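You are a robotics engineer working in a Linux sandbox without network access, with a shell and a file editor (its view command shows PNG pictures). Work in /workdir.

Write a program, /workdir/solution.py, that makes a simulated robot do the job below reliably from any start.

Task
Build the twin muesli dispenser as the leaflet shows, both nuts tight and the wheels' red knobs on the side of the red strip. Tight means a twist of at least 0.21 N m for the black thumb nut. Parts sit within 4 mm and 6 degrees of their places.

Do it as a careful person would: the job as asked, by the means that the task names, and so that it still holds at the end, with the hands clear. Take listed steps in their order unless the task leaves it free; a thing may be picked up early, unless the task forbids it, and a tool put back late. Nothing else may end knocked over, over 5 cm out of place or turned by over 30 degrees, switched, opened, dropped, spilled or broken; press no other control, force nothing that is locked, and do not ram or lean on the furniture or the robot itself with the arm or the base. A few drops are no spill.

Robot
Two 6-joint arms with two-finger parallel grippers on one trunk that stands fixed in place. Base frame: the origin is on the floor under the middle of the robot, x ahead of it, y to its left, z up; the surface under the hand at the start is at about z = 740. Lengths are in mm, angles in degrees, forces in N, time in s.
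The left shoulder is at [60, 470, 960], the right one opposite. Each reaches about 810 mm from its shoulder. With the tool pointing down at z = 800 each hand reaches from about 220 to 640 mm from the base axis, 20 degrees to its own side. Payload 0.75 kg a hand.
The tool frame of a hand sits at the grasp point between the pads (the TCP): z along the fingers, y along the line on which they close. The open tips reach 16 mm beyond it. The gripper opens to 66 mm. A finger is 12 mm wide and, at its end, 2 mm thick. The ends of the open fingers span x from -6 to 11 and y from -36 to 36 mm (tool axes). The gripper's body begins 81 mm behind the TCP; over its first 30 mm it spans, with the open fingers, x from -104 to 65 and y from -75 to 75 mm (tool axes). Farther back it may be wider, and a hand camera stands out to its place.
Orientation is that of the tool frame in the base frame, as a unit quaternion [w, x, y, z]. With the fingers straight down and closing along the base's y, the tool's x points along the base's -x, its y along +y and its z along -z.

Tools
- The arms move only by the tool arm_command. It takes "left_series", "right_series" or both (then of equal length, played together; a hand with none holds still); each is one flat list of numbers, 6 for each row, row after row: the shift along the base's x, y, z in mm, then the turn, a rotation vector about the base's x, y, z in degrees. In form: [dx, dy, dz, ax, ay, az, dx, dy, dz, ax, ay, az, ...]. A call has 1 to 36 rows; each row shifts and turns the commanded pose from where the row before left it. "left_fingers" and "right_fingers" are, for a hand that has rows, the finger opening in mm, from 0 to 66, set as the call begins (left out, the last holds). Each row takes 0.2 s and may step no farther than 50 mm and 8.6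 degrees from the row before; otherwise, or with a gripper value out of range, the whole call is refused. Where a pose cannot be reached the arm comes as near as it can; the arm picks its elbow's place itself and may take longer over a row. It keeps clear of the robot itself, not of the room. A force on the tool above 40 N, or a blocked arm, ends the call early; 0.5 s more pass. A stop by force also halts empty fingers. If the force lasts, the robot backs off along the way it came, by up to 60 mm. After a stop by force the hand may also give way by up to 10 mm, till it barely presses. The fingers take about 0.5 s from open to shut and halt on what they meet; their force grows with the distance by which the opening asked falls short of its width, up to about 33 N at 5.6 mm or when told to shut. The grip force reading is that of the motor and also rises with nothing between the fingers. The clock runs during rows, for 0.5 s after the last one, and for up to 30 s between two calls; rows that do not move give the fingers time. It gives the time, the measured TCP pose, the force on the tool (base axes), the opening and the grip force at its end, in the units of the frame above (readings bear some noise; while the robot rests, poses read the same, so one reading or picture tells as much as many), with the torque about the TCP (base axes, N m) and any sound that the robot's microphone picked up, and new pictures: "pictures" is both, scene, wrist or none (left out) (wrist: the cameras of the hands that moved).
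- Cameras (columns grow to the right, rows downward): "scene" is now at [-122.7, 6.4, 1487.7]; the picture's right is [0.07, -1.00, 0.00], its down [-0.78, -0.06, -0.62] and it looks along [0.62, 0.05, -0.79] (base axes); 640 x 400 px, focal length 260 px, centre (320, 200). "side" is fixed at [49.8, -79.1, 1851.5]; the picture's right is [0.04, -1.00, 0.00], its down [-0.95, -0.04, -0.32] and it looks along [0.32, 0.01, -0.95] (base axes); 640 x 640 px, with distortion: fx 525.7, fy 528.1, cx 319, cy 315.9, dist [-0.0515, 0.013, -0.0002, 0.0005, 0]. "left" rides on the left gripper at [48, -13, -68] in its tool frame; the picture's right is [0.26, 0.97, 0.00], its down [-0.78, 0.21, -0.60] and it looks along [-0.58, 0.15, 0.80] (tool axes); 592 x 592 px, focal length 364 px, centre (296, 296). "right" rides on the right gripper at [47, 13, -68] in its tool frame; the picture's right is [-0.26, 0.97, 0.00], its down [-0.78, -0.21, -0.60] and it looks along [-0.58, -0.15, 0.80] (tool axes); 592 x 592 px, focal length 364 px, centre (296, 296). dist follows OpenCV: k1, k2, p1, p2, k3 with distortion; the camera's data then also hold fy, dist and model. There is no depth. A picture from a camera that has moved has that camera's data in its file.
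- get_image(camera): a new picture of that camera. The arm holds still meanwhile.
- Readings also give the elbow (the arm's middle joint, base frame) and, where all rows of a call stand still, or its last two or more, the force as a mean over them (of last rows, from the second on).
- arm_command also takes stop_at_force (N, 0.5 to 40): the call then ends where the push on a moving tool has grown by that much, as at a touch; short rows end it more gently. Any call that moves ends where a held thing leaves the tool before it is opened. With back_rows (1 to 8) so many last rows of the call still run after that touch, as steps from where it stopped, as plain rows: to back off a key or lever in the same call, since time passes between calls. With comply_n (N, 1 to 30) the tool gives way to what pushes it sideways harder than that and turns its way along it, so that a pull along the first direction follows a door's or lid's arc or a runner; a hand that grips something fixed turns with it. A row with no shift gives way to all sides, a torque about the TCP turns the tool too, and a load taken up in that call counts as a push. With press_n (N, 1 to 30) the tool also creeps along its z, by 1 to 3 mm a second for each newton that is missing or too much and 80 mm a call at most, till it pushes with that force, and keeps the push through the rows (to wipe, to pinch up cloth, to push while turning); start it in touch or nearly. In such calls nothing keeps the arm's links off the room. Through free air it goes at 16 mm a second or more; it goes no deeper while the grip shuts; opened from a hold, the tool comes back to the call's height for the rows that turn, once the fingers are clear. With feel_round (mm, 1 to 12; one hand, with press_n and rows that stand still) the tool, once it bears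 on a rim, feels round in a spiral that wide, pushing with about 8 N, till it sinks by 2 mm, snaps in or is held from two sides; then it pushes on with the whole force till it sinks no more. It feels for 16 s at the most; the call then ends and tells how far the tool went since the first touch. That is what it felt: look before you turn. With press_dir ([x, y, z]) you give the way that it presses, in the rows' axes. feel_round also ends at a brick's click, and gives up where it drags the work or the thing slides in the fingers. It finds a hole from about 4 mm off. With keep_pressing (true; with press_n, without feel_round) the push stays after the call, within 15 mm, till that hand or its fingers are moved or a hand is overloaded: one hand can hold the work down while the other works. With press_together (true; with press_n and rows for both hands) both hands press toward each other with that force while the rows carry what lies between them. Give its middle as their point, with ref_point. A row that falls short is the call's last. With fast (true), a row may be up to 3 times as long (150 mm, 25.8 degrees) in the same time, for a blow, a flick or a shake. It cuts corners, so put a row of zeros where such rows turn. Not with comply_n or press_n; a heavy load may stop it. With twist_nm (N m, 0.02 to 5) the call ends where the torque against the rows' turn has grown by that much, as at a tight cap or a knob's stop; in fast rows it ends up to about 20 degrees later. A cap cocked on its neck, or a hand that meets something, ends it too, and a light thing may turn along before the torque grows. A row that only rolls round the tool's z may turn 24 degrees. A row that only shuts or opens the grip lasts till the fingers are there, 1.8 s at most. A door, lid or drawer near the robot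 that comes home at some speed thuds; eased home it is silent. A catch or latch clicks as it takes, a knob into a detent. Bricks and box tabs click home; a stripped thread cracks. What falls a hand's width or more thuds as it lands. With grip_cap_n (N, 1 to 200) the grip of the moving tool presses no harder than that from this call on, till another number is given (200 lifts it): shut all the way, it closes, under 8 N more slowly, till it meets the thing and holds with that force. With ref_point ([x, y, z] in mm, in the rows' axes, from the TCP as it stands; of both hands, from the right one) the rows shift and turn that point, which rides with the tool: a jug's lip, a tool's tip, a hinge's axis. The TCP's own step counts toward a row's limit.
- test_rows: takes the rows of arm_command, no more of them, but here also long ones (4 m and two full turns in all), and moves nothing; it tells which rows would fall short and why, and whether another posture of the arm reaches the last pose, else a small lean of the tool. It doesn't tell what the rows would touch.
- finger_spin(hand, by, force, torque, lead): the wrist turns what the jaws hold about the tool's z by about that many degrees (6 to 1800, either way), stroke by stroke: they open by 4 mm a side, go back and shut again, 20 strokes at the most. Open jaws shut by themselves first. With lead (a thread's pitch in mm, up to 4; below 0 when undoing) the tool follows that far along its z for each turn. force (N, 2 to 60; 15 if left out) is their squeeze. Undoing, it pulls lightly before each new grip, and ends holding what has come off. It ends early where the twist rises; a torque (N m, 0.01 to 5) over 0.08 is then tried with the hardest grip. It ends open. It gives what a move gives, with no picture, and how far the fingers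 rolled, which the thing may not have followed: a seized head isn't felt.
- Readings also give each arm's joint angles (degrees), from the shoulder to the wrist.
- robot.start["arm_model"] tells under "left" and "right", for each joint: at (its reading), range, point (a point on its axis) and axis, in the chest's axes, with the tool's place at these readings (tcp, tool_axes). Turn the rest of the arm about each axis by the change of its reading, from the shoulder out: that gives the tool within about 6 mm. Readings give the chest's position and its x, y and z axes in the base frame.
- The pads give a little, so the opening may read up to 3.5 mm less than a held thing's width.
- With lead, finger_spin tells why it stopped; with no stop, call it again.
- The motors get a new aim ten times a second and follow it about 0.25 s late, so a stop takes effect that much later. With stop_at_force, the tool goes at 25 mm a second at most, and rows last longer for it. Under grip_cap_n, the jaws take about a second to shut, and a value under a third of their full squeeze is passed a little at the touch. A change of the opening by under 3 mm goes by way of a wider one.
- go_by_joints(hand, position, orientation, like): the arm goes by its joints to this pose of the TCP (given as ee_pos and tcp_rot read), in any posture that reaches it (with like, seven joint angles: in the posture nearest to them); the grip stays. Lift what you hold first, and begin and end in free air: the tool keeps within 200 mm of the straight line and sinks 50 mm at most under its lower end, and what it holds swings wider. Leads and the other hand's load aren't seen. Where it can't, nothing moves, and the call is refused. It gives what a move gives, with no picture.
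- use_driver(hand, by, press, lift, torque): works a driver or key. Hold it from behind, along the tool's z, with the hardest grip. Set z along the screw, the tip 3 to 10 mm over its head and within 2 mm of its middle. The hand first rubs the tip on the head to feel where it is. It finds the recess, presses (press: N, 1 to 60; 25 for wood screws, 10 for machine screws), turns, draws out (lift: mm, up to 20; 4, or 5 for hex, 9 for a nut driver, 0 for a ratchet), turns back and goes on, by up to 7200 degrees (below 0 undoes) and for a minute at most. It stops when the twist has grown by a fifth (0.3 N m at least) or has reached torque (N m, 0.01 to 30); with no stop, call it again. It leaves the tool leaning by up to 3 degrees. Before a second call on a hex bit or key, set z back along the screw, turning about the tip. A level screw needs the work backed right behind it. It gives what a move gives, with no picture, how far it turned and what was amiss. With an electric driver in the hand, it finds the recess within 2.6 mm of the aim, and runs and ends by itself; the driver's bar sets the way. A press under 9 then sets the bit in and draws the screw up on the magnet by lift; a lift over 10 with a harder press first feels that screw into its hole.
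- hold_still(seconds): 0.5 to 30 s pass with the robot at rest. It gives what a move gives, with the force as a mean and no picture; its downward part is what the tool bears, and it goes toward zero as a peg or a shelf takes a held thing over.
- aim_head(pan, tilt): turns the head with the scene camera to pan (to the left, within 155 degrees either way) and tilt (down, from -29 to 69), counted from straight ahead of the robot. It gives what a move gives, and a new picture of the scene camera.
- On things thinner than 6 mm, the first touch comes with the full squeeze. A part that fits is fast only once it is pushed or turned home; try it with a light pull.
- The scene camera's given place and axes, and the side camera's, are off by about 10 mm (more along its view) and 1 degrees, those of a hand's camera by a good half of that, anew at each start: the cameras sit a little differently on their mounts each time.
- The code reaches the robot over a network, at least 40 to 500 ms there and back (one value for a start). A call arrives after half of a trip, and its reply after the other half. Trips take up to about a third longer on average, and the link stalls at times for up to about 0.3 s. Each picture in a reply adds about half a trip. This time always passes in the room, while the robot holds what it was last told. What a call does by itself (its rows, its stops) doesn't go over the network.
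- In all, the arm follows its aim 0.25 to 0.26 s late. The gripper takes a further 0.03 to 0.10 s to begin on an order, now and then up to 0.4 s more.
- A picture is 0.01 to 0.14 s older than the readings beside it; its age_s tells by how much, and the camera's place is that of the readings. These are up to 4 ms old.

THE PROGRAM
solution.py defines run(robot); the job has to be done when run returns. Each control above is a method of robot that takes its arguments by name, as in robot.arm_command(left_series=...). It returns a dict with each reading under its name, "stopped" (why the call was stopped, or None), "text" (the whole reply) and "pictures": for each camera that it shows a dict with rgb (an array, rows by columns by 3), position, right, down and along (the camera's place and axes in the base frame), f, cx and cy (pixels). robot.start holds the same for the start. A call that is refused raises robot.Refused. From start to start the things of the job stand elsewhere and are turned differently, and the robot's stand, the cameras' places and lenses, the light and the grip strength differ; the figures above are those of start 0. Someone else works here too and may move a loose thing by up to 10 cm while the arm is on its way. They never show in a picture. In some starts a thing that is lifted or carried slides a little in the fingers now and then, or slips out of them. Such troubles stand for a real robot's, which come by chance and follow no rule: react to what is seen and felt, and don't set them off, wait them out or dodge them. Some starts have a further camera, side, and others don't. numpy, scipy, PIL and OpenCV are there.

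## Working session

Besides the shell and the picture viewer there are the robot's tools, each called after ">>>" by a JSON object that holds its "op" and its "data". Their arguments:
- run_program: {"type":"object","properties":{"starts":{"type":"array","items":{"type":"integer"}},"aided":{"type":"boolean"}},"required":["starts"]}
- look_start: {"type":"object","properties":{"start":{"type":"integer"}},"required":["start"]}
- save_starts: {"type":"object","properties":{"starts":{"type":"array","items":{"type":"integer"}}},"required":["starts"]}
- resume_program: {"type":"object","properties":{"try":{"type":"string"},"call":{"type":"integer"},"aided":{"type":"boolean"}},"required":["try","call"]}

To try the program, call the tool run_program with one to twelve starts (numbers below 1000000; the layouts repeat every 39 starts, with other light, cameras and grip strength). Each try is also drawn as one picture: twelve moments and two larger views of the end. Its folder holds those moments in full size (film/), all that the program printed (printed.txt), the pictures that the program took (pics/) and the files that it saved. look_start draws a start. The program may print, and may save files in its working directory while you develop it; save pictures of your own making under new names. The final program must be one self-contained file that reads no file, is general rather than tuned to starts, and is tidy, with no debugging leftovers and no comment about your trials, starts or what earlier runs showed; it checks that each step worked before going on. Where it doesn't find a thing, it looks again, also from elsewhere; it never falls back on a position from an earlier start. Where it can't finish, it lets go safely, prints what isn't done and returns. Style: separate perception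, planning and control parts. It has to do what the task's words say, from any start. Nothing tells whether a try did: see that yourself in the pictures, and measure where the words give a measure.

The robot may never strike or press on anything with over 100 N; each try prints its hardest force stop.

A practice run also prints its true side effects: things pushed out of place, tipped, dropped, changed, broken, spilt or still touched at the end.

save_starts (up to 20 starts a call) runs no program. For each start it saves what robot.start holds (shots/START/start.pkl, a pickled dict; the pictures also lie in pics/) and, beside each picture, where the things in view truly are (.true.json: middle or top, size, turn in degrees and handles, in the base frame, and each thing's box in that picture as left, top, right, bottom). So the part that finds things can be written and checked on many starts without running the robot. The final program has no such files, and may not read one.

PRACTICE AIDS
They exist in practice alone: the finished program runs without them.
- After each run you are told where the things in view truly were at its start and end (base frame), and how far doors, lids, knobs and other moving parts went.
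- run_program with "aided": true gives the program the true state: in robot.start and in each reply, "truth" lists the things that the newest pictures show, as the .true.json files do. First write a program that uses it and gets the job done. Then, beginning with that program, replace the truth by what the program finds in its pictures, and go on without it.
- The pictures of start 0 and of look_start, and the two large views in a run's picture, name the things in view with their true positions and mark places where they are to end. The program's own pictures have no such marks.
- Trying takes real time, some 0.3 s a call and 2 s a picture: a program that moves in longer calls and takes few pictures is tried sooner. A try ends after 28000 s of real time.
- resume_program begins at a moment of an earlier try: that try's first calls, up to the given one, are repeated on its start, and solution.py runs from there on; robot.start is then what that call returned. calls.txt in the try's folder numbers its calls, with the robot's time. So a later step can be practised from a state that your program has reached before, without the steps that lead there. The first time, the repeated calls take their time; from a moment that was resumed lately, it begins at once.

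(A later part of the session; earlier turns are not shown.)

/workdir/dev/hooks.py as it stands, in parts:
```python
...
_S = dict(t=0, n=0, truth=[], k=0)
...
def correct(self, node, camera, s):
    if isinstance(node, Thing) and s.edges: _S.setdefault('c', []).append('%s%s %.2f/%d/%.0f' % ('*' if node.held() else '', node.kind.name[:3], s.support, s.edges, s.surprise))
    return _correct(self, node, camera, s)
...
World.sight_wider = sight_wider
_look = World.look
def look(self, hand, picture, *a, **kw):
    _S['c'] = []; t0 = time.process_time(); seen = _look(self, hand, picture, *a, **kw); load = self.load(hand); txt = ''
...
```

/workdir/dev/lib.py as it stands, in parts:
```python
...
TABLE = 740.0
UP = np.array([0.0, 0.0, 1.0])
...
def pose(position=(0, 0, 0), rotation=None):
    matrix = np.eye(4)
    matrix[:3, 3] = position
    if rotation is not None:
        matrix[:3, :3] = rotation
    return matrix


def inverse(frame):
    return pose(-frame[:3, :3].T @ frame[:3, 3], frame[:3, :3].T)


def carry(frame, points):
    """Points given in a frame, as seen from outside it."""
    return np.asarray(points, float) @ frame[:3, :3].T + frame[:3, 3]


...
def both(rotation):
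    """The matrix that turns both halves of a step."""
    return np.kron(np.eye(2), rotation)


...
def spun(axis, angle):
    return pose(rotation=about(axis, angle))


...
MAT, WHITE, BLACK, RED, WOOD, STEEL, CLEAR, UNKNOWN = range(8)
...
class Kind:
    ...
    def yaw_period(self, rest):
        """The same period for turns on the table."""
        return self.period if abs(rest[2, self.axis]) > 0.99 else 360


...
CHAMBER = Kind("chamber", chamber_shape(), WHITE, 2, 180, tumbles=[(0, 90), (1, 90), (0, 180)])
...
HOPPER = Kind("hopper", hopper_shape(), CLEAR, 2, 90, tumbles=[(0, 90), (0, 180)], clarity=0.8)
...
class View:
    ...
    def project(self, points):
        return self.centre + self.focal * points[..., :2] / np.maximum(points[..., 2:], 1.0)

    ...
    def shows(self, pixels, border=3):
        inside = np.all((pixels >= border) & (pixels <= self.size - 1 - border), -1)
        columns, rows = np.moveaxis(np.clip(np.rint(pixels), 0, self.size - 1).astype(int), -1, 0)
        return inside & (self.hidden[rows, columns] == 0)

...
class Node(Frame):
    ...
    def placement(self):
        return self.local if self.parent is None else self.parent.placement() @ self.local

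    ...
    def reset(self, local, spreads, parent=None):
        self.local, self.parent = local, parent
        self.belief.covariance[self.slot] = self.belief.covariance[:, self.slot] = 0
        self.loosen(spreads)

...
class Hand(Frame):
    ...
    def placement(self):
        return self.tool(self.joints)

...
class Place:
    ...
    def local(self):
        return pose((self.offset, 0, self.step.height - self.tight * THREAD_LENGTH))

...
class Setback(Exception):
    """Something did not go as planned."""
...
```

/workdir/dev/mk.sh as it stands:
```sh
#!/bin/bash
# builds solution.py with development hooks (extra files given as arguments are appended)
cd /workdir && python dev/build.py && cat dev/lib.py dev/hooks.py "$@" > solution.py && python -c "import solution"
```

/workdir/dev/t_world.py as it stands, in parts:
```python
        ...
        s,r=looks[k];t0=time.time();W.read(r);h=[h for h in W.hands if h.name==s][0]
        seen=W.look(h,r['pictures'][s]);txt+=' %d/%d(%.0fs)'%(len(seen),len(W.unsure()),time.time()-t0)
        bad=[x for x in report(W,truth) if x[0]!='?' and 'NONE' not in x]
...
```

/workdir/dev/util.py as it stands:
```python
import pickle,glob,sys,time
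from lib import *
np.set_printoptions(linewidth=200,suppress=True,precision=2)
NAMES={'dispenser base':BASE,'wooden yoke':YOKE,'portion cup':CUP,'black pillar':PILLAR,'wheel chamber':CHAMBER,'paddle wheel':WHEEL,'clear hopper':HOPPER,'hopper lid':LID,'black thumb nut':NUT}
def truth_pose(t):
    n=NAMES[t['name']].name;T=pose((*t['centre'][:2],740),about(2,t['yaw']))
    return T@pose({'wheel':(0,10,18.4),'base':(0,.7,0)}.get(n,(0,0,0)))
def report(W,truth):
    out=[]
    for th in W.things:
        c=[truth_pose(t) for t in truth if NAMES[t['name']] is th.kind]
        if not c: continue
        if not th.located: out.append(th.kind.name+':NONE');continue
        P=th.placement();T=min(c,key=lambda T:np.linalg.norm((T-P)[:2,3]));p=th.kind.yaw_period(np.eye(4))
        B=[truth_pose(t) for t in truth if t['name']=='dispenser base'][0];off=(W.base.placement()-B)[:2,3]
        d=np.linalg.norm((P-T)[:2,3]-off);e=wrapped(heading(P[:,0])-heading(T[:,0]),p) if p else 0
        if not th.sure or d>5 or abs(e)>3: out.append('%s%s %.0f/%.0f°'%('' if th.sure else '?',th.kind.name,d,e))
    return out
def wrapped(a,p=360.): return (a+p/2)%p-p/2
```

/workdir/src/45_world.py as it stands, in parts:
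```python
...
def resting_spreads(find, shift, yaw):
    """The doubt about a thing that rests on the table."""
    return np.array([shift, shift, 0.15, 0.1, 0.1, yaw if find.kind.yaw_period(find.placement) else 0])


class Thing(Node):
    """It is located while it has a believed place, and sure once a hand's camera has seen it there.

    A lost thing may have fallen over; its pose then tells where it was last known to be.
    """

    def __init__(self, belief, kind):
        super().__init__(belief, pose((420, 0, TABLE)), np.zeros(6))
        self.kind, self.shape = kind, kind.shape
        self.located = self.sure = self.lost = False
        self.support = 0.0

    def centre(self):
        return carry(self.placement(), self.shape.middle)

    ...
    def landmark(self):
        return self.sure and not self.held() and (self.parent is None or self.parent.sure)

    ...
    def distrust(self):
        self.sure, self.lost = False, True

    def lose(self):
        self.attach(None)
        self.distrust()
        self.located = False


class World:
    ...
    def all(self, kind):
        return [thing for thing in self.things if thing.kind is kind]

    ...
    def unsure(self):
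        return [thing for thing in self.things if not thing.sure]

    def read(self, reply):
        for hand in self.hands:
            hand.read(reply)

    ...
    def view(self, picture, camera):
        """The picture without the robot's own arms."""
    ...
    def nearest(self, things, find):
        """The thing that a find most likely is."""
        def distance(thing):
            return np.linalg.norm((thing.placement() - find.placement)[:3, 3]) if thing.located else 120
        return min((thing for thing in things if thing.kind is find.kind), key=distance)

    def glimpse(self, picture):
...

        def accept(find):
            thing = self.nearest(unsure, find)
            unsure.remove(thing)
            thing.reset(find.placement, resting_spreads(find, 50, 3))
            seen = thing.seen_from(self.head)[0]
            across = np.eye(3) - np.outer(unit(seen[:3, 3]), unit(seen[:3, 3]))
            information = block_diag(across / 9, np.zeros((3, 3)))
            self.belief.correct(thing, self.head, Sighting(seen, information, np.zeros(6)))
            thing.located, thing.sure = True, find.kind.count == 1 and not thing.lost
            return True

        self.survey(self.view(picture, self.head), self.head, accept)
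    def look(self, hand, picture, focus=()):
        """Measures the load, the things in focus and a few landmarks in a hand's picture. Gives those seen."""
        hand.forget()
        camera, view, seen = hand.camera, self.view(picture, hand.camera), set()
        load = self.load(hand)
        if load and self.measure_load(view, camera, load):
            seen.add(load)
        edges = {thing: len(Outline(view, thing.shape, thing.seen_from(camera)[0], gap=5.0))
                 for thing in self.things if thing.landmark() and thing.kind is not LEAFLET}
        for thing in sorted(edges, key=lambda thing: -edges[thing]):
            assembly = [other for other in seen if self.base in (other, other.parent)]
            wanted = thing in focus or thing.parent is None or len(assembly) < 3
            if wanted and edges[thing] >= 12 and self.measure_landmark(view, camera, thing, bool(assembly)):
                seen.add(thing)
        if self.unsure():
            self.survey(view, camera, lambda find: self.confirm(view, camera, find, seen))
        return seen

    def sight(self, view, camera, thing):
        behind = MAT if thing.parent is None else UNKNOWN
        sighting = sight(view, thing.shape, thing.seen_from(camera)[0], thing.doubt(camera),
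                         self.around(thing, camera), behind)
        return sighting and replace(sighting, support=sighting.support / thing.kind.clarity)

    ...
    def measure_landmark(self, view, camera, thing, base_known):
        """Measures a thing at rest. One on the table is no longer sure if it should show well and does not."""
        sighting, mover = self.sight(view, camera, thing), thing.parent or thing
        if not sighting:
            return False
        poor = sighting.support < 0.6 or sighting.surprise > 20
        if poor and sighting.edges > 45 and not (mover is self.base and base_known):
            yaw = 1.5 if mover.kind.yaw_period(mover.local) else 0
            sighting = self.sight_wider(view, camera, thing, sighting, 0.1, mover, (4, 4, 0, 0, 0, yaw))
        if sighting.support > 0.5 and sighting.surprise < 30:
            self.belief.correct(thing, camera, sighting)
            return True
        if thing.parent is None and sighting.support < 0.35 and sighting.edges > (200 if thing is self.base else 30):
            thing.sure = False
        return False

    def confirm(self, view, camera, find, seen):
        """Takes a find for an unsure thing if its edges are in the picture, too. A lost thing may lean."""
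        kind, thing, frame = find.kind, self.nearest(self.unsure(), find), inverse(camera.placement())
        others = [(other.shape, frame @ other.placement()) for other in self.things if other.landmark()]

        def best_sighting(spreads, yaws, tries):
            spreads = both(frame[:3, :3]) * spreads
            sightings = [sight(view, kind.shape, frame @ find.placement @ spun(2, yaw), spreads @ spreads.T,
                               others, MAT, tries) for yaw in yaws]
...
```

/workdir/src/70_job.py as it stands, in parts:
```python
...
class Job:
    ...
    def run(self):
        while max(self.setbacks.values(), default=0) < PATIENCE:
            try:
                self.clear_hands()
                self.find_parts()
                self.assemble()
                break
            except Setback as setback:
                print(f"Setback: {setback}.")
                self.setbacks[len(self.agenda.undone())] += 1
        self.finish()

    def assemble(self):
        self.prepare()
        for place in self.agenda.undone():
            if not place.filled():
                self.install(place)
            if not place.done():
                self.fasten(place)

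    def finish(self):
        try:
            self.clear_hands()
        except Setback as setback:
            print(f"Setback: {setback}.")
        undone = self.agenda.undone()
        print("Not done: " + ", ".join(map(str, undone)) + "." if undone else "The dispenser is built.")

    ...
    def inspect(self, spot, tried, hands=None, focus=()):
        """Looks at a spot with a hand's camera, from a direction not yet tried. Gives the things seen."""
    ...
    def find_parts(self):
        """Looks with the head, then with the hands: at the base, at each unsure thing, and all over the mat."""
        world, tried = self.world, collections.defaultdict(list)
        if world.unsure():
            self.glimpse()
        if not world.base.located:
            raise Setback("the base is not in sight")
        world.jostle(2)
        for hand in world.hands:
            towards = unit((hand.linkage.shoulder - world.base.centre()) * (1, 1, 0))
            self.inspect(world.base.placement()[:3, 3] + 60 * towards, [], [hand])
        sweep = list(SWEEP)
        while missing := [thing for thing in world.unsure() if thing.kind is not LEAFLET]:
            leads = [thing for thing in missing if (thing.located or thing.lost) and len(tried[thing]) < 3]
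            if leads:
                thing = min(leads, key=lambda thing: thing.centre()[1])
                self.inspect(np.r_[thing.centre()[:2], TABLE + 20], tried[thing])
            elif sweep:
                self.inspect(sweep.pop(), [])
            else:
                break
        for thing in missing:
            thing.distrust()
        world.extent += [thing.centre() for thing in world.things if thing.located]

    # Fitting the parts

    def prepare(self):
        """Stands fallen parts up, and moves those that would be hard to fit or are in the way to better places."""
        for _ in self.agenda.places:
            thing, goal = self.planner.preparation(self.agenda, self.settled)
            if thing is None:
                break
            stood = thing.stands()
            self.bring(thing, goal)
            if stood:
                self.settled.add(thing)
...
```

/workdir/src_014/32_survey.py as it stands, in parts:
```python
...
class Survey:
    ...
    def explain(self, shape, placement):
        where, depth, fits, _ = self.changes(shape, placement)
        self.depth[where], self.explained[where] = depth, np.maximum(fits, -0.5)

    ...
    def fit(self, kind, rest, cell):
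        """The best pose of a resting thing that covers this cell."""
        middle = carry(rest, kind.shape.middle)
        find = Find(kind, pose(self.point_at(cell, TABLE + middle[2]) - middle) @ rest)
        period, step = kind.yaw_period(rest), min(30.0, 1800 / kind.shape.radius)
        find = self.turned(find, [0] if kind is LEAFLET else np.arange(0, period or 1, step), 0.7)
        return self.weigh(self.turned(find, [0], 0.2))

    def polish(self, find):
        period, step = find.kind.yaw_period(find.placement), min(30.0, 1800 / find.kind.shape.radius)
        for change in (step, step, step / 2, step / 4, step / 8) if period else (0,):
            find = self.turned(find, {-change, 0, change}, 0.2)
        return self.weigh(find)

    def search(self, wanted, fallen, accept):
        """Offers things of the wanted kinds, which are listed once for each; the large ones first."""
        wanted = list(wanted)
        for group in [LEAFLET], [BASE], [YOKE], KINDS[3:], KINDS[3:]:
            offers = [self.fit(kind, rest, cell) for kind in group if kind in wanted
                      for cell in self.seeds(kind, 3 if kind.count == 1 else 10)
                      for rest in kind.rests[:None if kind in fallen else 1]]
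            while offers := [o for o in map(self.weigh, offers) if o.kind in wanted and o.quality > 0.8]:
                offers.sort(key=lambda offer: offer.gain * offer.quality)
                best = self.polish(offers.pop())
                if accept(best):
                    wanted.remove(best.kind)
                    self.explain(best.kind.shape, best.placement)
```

```bash
cd /workdir; export OMP_NUM_THREADS=1; python - <<'EOF'
def sub(f, a, b):
    s=open(f).read(); assert s.count(a)==1,(f,a,s.count(a)); open(f,'w').write(s.replace(a,b))
f='src/45_world.py'
s=open(f).read()
i=s.index('    def confirm(self, view')
s=s[:i]+'''    def best_match(self, view, camera, finds, leaning):
        """Of some finds, the one that fits the picture's edges best, and its sighting; None if none shows."""
        kind, frame, best = finds[0].kind, inverse(camera.placement()), None
        others = [(other.shape, frame @ other.placement()) for other in self.things if other.landmark()]
        for find in finds:
            spreads = np.maximum(resting_spreads(find, 4, 5), (6, 6, 8, 8, 8, 8) if leaning else (0, 0, 1, 0.5, 0.5, 0))
            spreads = both(frame[:3, :3]) * spreads
            square = kind is HOPPER or kind is CHAMBER and kind.yaw_period(find.placement) < 360
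            for angle in range(0, kind.period if square else 1, 30 if leaning else 15):
                turned = replace(find, placement=find.placement @ spun(2, angle))
                sighting = sight(view, kind.shape, frame @ turned.placement, spreads @ spreads.T, others, MAT,
                                 6 if leaning else 2)
                if sighting and sighting.edges >= 30 and (not best or sighting.support > best[1].support):
                    best = turned, sighting
        return best and (best[0], replace(best[1], support=best[1].support / kind.clarity))

    def confirm(self, view, camera, finds, seen):
        """Takes one of some finds for an unsure thing if its edges show, too, and gives its pose.

        A lost thing may lean on something.
        """
        thing, match = self.nearest(self.unsure(), finds[0]), self.best_match(view, camera, finds, False)
        if not match:
            return None
        (find, sighting), spreads = match, resting_spreads(match[0], 20, 10)
        if thing.lost and sighting.support < 0.8:
            match = self.best_match(view, camera, finds, True)
            if match and match[1].support > max(sighting.support + 0.1, 0.7):
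                (find, sighting), spreads = match, (20, 20, 20, 15, 15, 15)
        shown = view.shows(view.project(carry(sighting.placement, thing.shape.skin))).mean()
        if (sighting.support < 0.6 or find.quality < (1.2 if sighting.support > 0.75 and thing.lost else 1.8)
                or shown < (0.3 if thing.kind.count == 1 else 0.7)):
            return None
        thing.reset(find.placement, spreads)
        self.belief.correct(thing, camera, sighting)
        thing.located, thing.sure, thing.lost, thing.misses = True, True, False, 0
        seen.add(thing)
        return thing.placement()


'''
open(f,'w').write(s)
sub(f,'lambda find: self.confirm(view, camera, find, seen)','lambda finds: self.confirm(view, camera, finds, seen)')
sub(f,'''        def accept(find):
            thing = self.nearest(unsure, find)
''','''        def accept(finds):
            find, thing = finds[0], self.nearest(unsure, finds[0])
''')
sub(f,'''            thing.located, thing.sure = True, find.kind.count == 1 and not thing.lost
            return True
''','''            thing.located, thing.sure = True, find.kind.count == 1 and not thing.lost
            return find.placement
''')
sub(f,'''        self.support = 0.0

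''','''        self.support, self.misses = 0.0, 0

''')
sub(f,'''            self.belief.correct(thing, camera, sighting)
            return True
        if thing.parent is None and sighting.support < 0.35 and sighting.edges > (200 if thing is self.base else 30):
            thing.sure = False
        return False
''','''            self.belief.correct(thing, camera, sighting)
            thing.misses = 0
            return True
        if sighting.support < 0.35 and sighting.edges > (200 if thing is self.base else 30):
            thing.misses += 1
            if thing.parent is None:
                thing.sure = False
        return False
''')
sub(f,'''    A lost thing may have fallen over; its pose then tells where it was last known to be.
''','''    A lost thing may have fallen over; its pose then tells where it was last known to be.
    Its misses count the latest pictures in which it should have shown well and did not.
''')
f='src/32_survey.py'
sub(f,'''        """Offers things of the wanted kinds, which are listed once for each; the large ones first."""''',
'''        """Offers things of the wanted kinds, which are listed once for each; the large ones first.

        A kind that may have fallen is offered in each of its rests. The pose that is taken comes back, or None.
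        """''')
sub(f,'''                if accept(best):
                    wanted.remove(best.kind)
                    self.explain(best.kind.shape, best.placement)
''','''                kind, cell = best.kind, self.cell(carry(best.placement, best.kind.shape.middle))
                rivals = [self.polish(self.fit(kind, rest, cell)) for rest in kind.rests
                          if kind in fallen and not np.allclose(rest[2], best.placement[2] - (0, 0, 0, TABLE))]
                taken = accept([best] + [rival for rival in rivals if rival.gain > 0.6 * best.gain])
                if taken is not None:
                    wanted.remove(kind)
                    self.explain(kind.shape, taken)
''')
sub(f,'''                kind, cell = best.kind, self.cell(carry(best.placement, best.kind.shape.middle))
                rivals = [self.polish(self.fit(kind, rest, cell)) for rest in kind.rests
                          if kind in fallen and not np.allclose(rest[2], best.placement[2] - (0, 0, 0, TABLE))]
                taken = accept([best] + [rival for rival in rivals if rival.gain > 0.6 * best.gain])
                if taken is not None:
                    wanted.remove(kind)
                    self.explain(kind.shape, taken)
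''','''                taken = accept([best] + (self.rivals(best) if best.kind in fallen else []))
                if taken is not None:
                    wanted.remove(best.kind)
                    self.explain(best.kind.shape, taken)
''')
sub(f,'''    def search(self''','''    def rivals(self, find):
        """The same thing in its other rests, where these explain nearly as much."""
        cell = self.cell(carry(find.placement, find.kind.shape.middle))
        rivals = [self.polish(self.fit(find.kind, rest, cell)) for rest in find.kind.rests
                  if not np.allclose(rest[2, :3], find.placement[2, :3])]
        return [rival for rival in rivals if rival.gain > 0.6 * find.gain]

    def search(self''')
f='src/70_job.py'
sub(f,'''                self.assemble()
                break
''','''                self.assemble()
                self.review()
                break
''')
sub(f,'''    def finish(self):''','''    def review(self):
        """Looks the dispenser over with both hands' cameras."""
        parts, tried = [place.part for place in self.agenda.places], []
        for hand in self.world.hands:
            self.inspect(self.world.base.centre() + 60 * UP, tried, [hand], parts)
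        for part in parts:
            if part.misses > 1:
                part.lose()
                raise Setback(f"a {part.kind.name} has left its place")

    def finish(self):''')
sub(f,'''        for thing in missing:
            thing.distrust()
        world.extent += [thing.centre() for thing in world.things if thing.located]
''','''        for thing in missing:
            thing.distrust()
        for place in self.agenda.places:
            if place.part in missing:
                self.search_place(place)
        world.extent += [thing.centre() for thing in world.things if thing.located]

    def search_place(self, place):
        """Looks whether a lost part sits in its place after all."""
        part = place.part
        part.reset(place.local(), np.minimum(place.step.spreads(), 20), self.world.base)
        part.located = part.sure = True
        if part not in self.inspect(part.centre(), [], focus=[part]):
            part.lose()
''')
sub('dev/hooks.py',"_look = World.look\n","""_ml = World.measure_landmark
def measure_landmark(self, view, camera, thing, *a):
    m = thing.misses; r = _ml(self, view, camera, thing, *a)
    if thing.misses > m: _S.setdefault('c', []).append('MISS:%s%d' % (thing.kind.name[:3], thing.misses))
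    return r
World.measure_landmark = measure_landmark
_look = World.look
""")
EOF
python dev/build.py; cd dev; sed -i 's/W.look(h,r/W.look(h,r/' t_world.py; (timeout 550 python t_world.py 0 1 10 11 13 14 > ../tmp/a.txt 2>&1 &  timeout 550 python t_world.py 18 21 24 25 27 5 > ../tmp/b.txt 2>&1; wait); cat ../tmp/a.txt ../tmp/b.txt | cut -c1-220
```

```text
== 0 [None, None]
 6/10(21s)['pillar 6/0°', 'nut 8/0°', 'lid 7/0°'] 7/6(10s)['pillar 5/0°', 'nut 7/0°', 'chamber 6/1°', 'wheel 7/2°', 'hopper 9/1°', 'lid 6/0°'] 7/5(2s) 10/3(3s) 3/2(1s) 3/2(3s) 7/2(1s) 7/2(1s) 11/2(2s) 3/1(6s) 5/0(4s) 4/0
== 1 [None, None]
 7/9(6s) 7/5(4s) 6/5(1s) 10/2(3s) 3/1(8s) 5/1(1s) 6/1(1s) 7/1(1s) 11/1(1s) 4/1(1s) 5/0(1s) 4/0(1s) []
== 10 [None, None]
 10/6(8s)['chamber 5/-1°', 'wheel 8/-2°', 'hopper 6/-2°'] 7/3(6s)['chamber 5/-1°', 'wheel 8/-2°', 'hopper 6/2°', 'hopper 6/-2°', 'lid 5/0°'] 7/3(1s)['wheel 5/-2°'] 12/2(2s)['wheel 5/-2°'] 1/2(0s) 1/2(1s) 4/2(1s) 7/2(1s) 
== 11 [None, None]
 7/9(6s) 7/6(6s) 8/6(1s) 11/4(3s) 4/1(7s)['hopper 2/3°'] 4/0(1s) 5/0(1s) 9/0(1s)['hopper 5/3°', 'lid 5/0°'] 13/0(1s)['hopper 5/3°', 'lid 6/0°'] 2/0(1s)['hopper 6/3°', 'lid 6/0°'] 2/0(0s)['hopper 5/3°', 'lid 5/0°'] 4/0(1s
== 13 [None, None]
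 10/6(11s) 6/6(5s)['cup 8/0°', 'pillar 6/0°', 'hopper 9/1°'] 8/6(9s)['cup 6/0°', 'hopper 6/0°'] 9/4(7s) 2/3(2s) 2/3(1s) 3/3(1s) 5/3(1s) 10/2(1s) 5/0(4s) 5/0(1s) 4/0(1s) []
== 14 [None, None]
 8/8(5s)['pillar 9/0°', 'hopper 8/0°', 'lid 6/0°'] 7/4(4s)['pillar 10/0°', 'nut 6/0°', 'chamber 7/-0°', 'wheel 5/-1°', 'hopper 11/-2°', 'hopper 8/0°', 'lid 7/0°'] 7/4(1s)['pillar 7/0°', 'hopper 8/-2°', 'hopper 6/0°', 'li
== 18 [None, None]
 6/10(8s)['pillar 6/0°', 'chamber 6/-1°', 'wheel 8/0°', 'hopper 10/-2°'] 9/4(5s)['cup 10/0°', 'pillar 6/0°', 'pillar 7/0°', 'chamber 7/-1°', 'chamber 6/-1°', 'wheel 9/-0°', 'wheel 7/-2°', 'hopper 10/-2°'] 6/4(2s)['cup 7/
== 21 [None, None]
 5/11(10s)['hopper 7/-1°'] 6/9(8s)['pillar 5/0°', 'chamber 7/-2°', 'hopper 9/-2°', 'hopper 11/-2°'] 3/9(1s) 11/5(2s)['cup 5/0°'] 5/1(1s)['cup 5/0°'] 6/1(1s)['cup 5/0°'] 4/1(1s)['cup 5/0°'] 5/1(1s)['cup 5/0°'] 13/0(2s) 2/
== 24 [None, None]
 5/11(8s)['hopper 8/-1°'] 5/8(6s)['hopper 6/-1°'] 3/8(1s)['hopper 5/-0°'] 9/6(2s) 6/2(7s)['nut 320/0°'] 5/2(2s) 2/2(1s) 5/2(1s) 9/0(1s) 2/0(0s) 3/0(1s) 2/0(0s) []
== 25 [None, None]
 6/10(7s)['nut 6/0°', 'wheel 6/2°', 'hopper 10/1°'] 10/4(5s)['cup 9/0°', 'cup 6/0°', 'nut 9/0°', 'chamber 6/2°', 'wheel 8/2°', 'hopper 14/1°', 'hopper 11/4°'] 7/4(1s)['hopper 7/0°', 'hopper 5/4°'] 6/4(1s)['hopper 7/0°', 
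== 27 [None, None]
 8/8(6s)['pillar 8/0°', 'nut 6/0°', 'hopper 9/2°', 'lid 7/0°'] 6/5(5s)['pillar 8/0°', 'pillar 8/0°', 'nut 6/0°', 'chamber 7/0°', 'hopper 9/2°', 'lid 8/0°'] 7/5(1s) 9/3(4s) 3/1(2s) 5/1(2s) 5/1(1s) 8/1(1s) 11/1(1s) 4/0(6s)
== 5 [None, None]
 7/9(6s)['wheel 6/-1°', 'hopper 8/-2°', 'lid 9/0°'] 5/6(8s)['pillar 6/0°', 'chamber 7/-1°', 'wheel 7/-1°', 'hopper 9/-2°', 'lid 10/0°'] 5/5(1s) 10/4(1s) 4/1(3s) 6/1(1s) 5/1(1s) 7/1(1s) 11/1(1s) 4/0(1s) 5/0(0s) 5/0(1s) []
```

```bash
cd /workdir/dev; export OMP_NUM_THREADS=1; (timeout 550 python t_mock.py 17 > ../tmp/a.txt 2>&1 &  timeout 550 python t_mock.py 19 > ../tmp/b.txt 2>&1; wait); cat ../tmp/a.txt ../tmp/b.txt | cut -c1-200; cd ..; dev/mk.sh
```

```text
17 calls 551 sim 1143 cpu 98 Rnut Rwhe Rwhe s0/288 s0/288 
     The dispenser is built.
19 calls 512 sim 1058 cpu 52 Rnut s0/288 s0/288 
     The dispenser is built.
```

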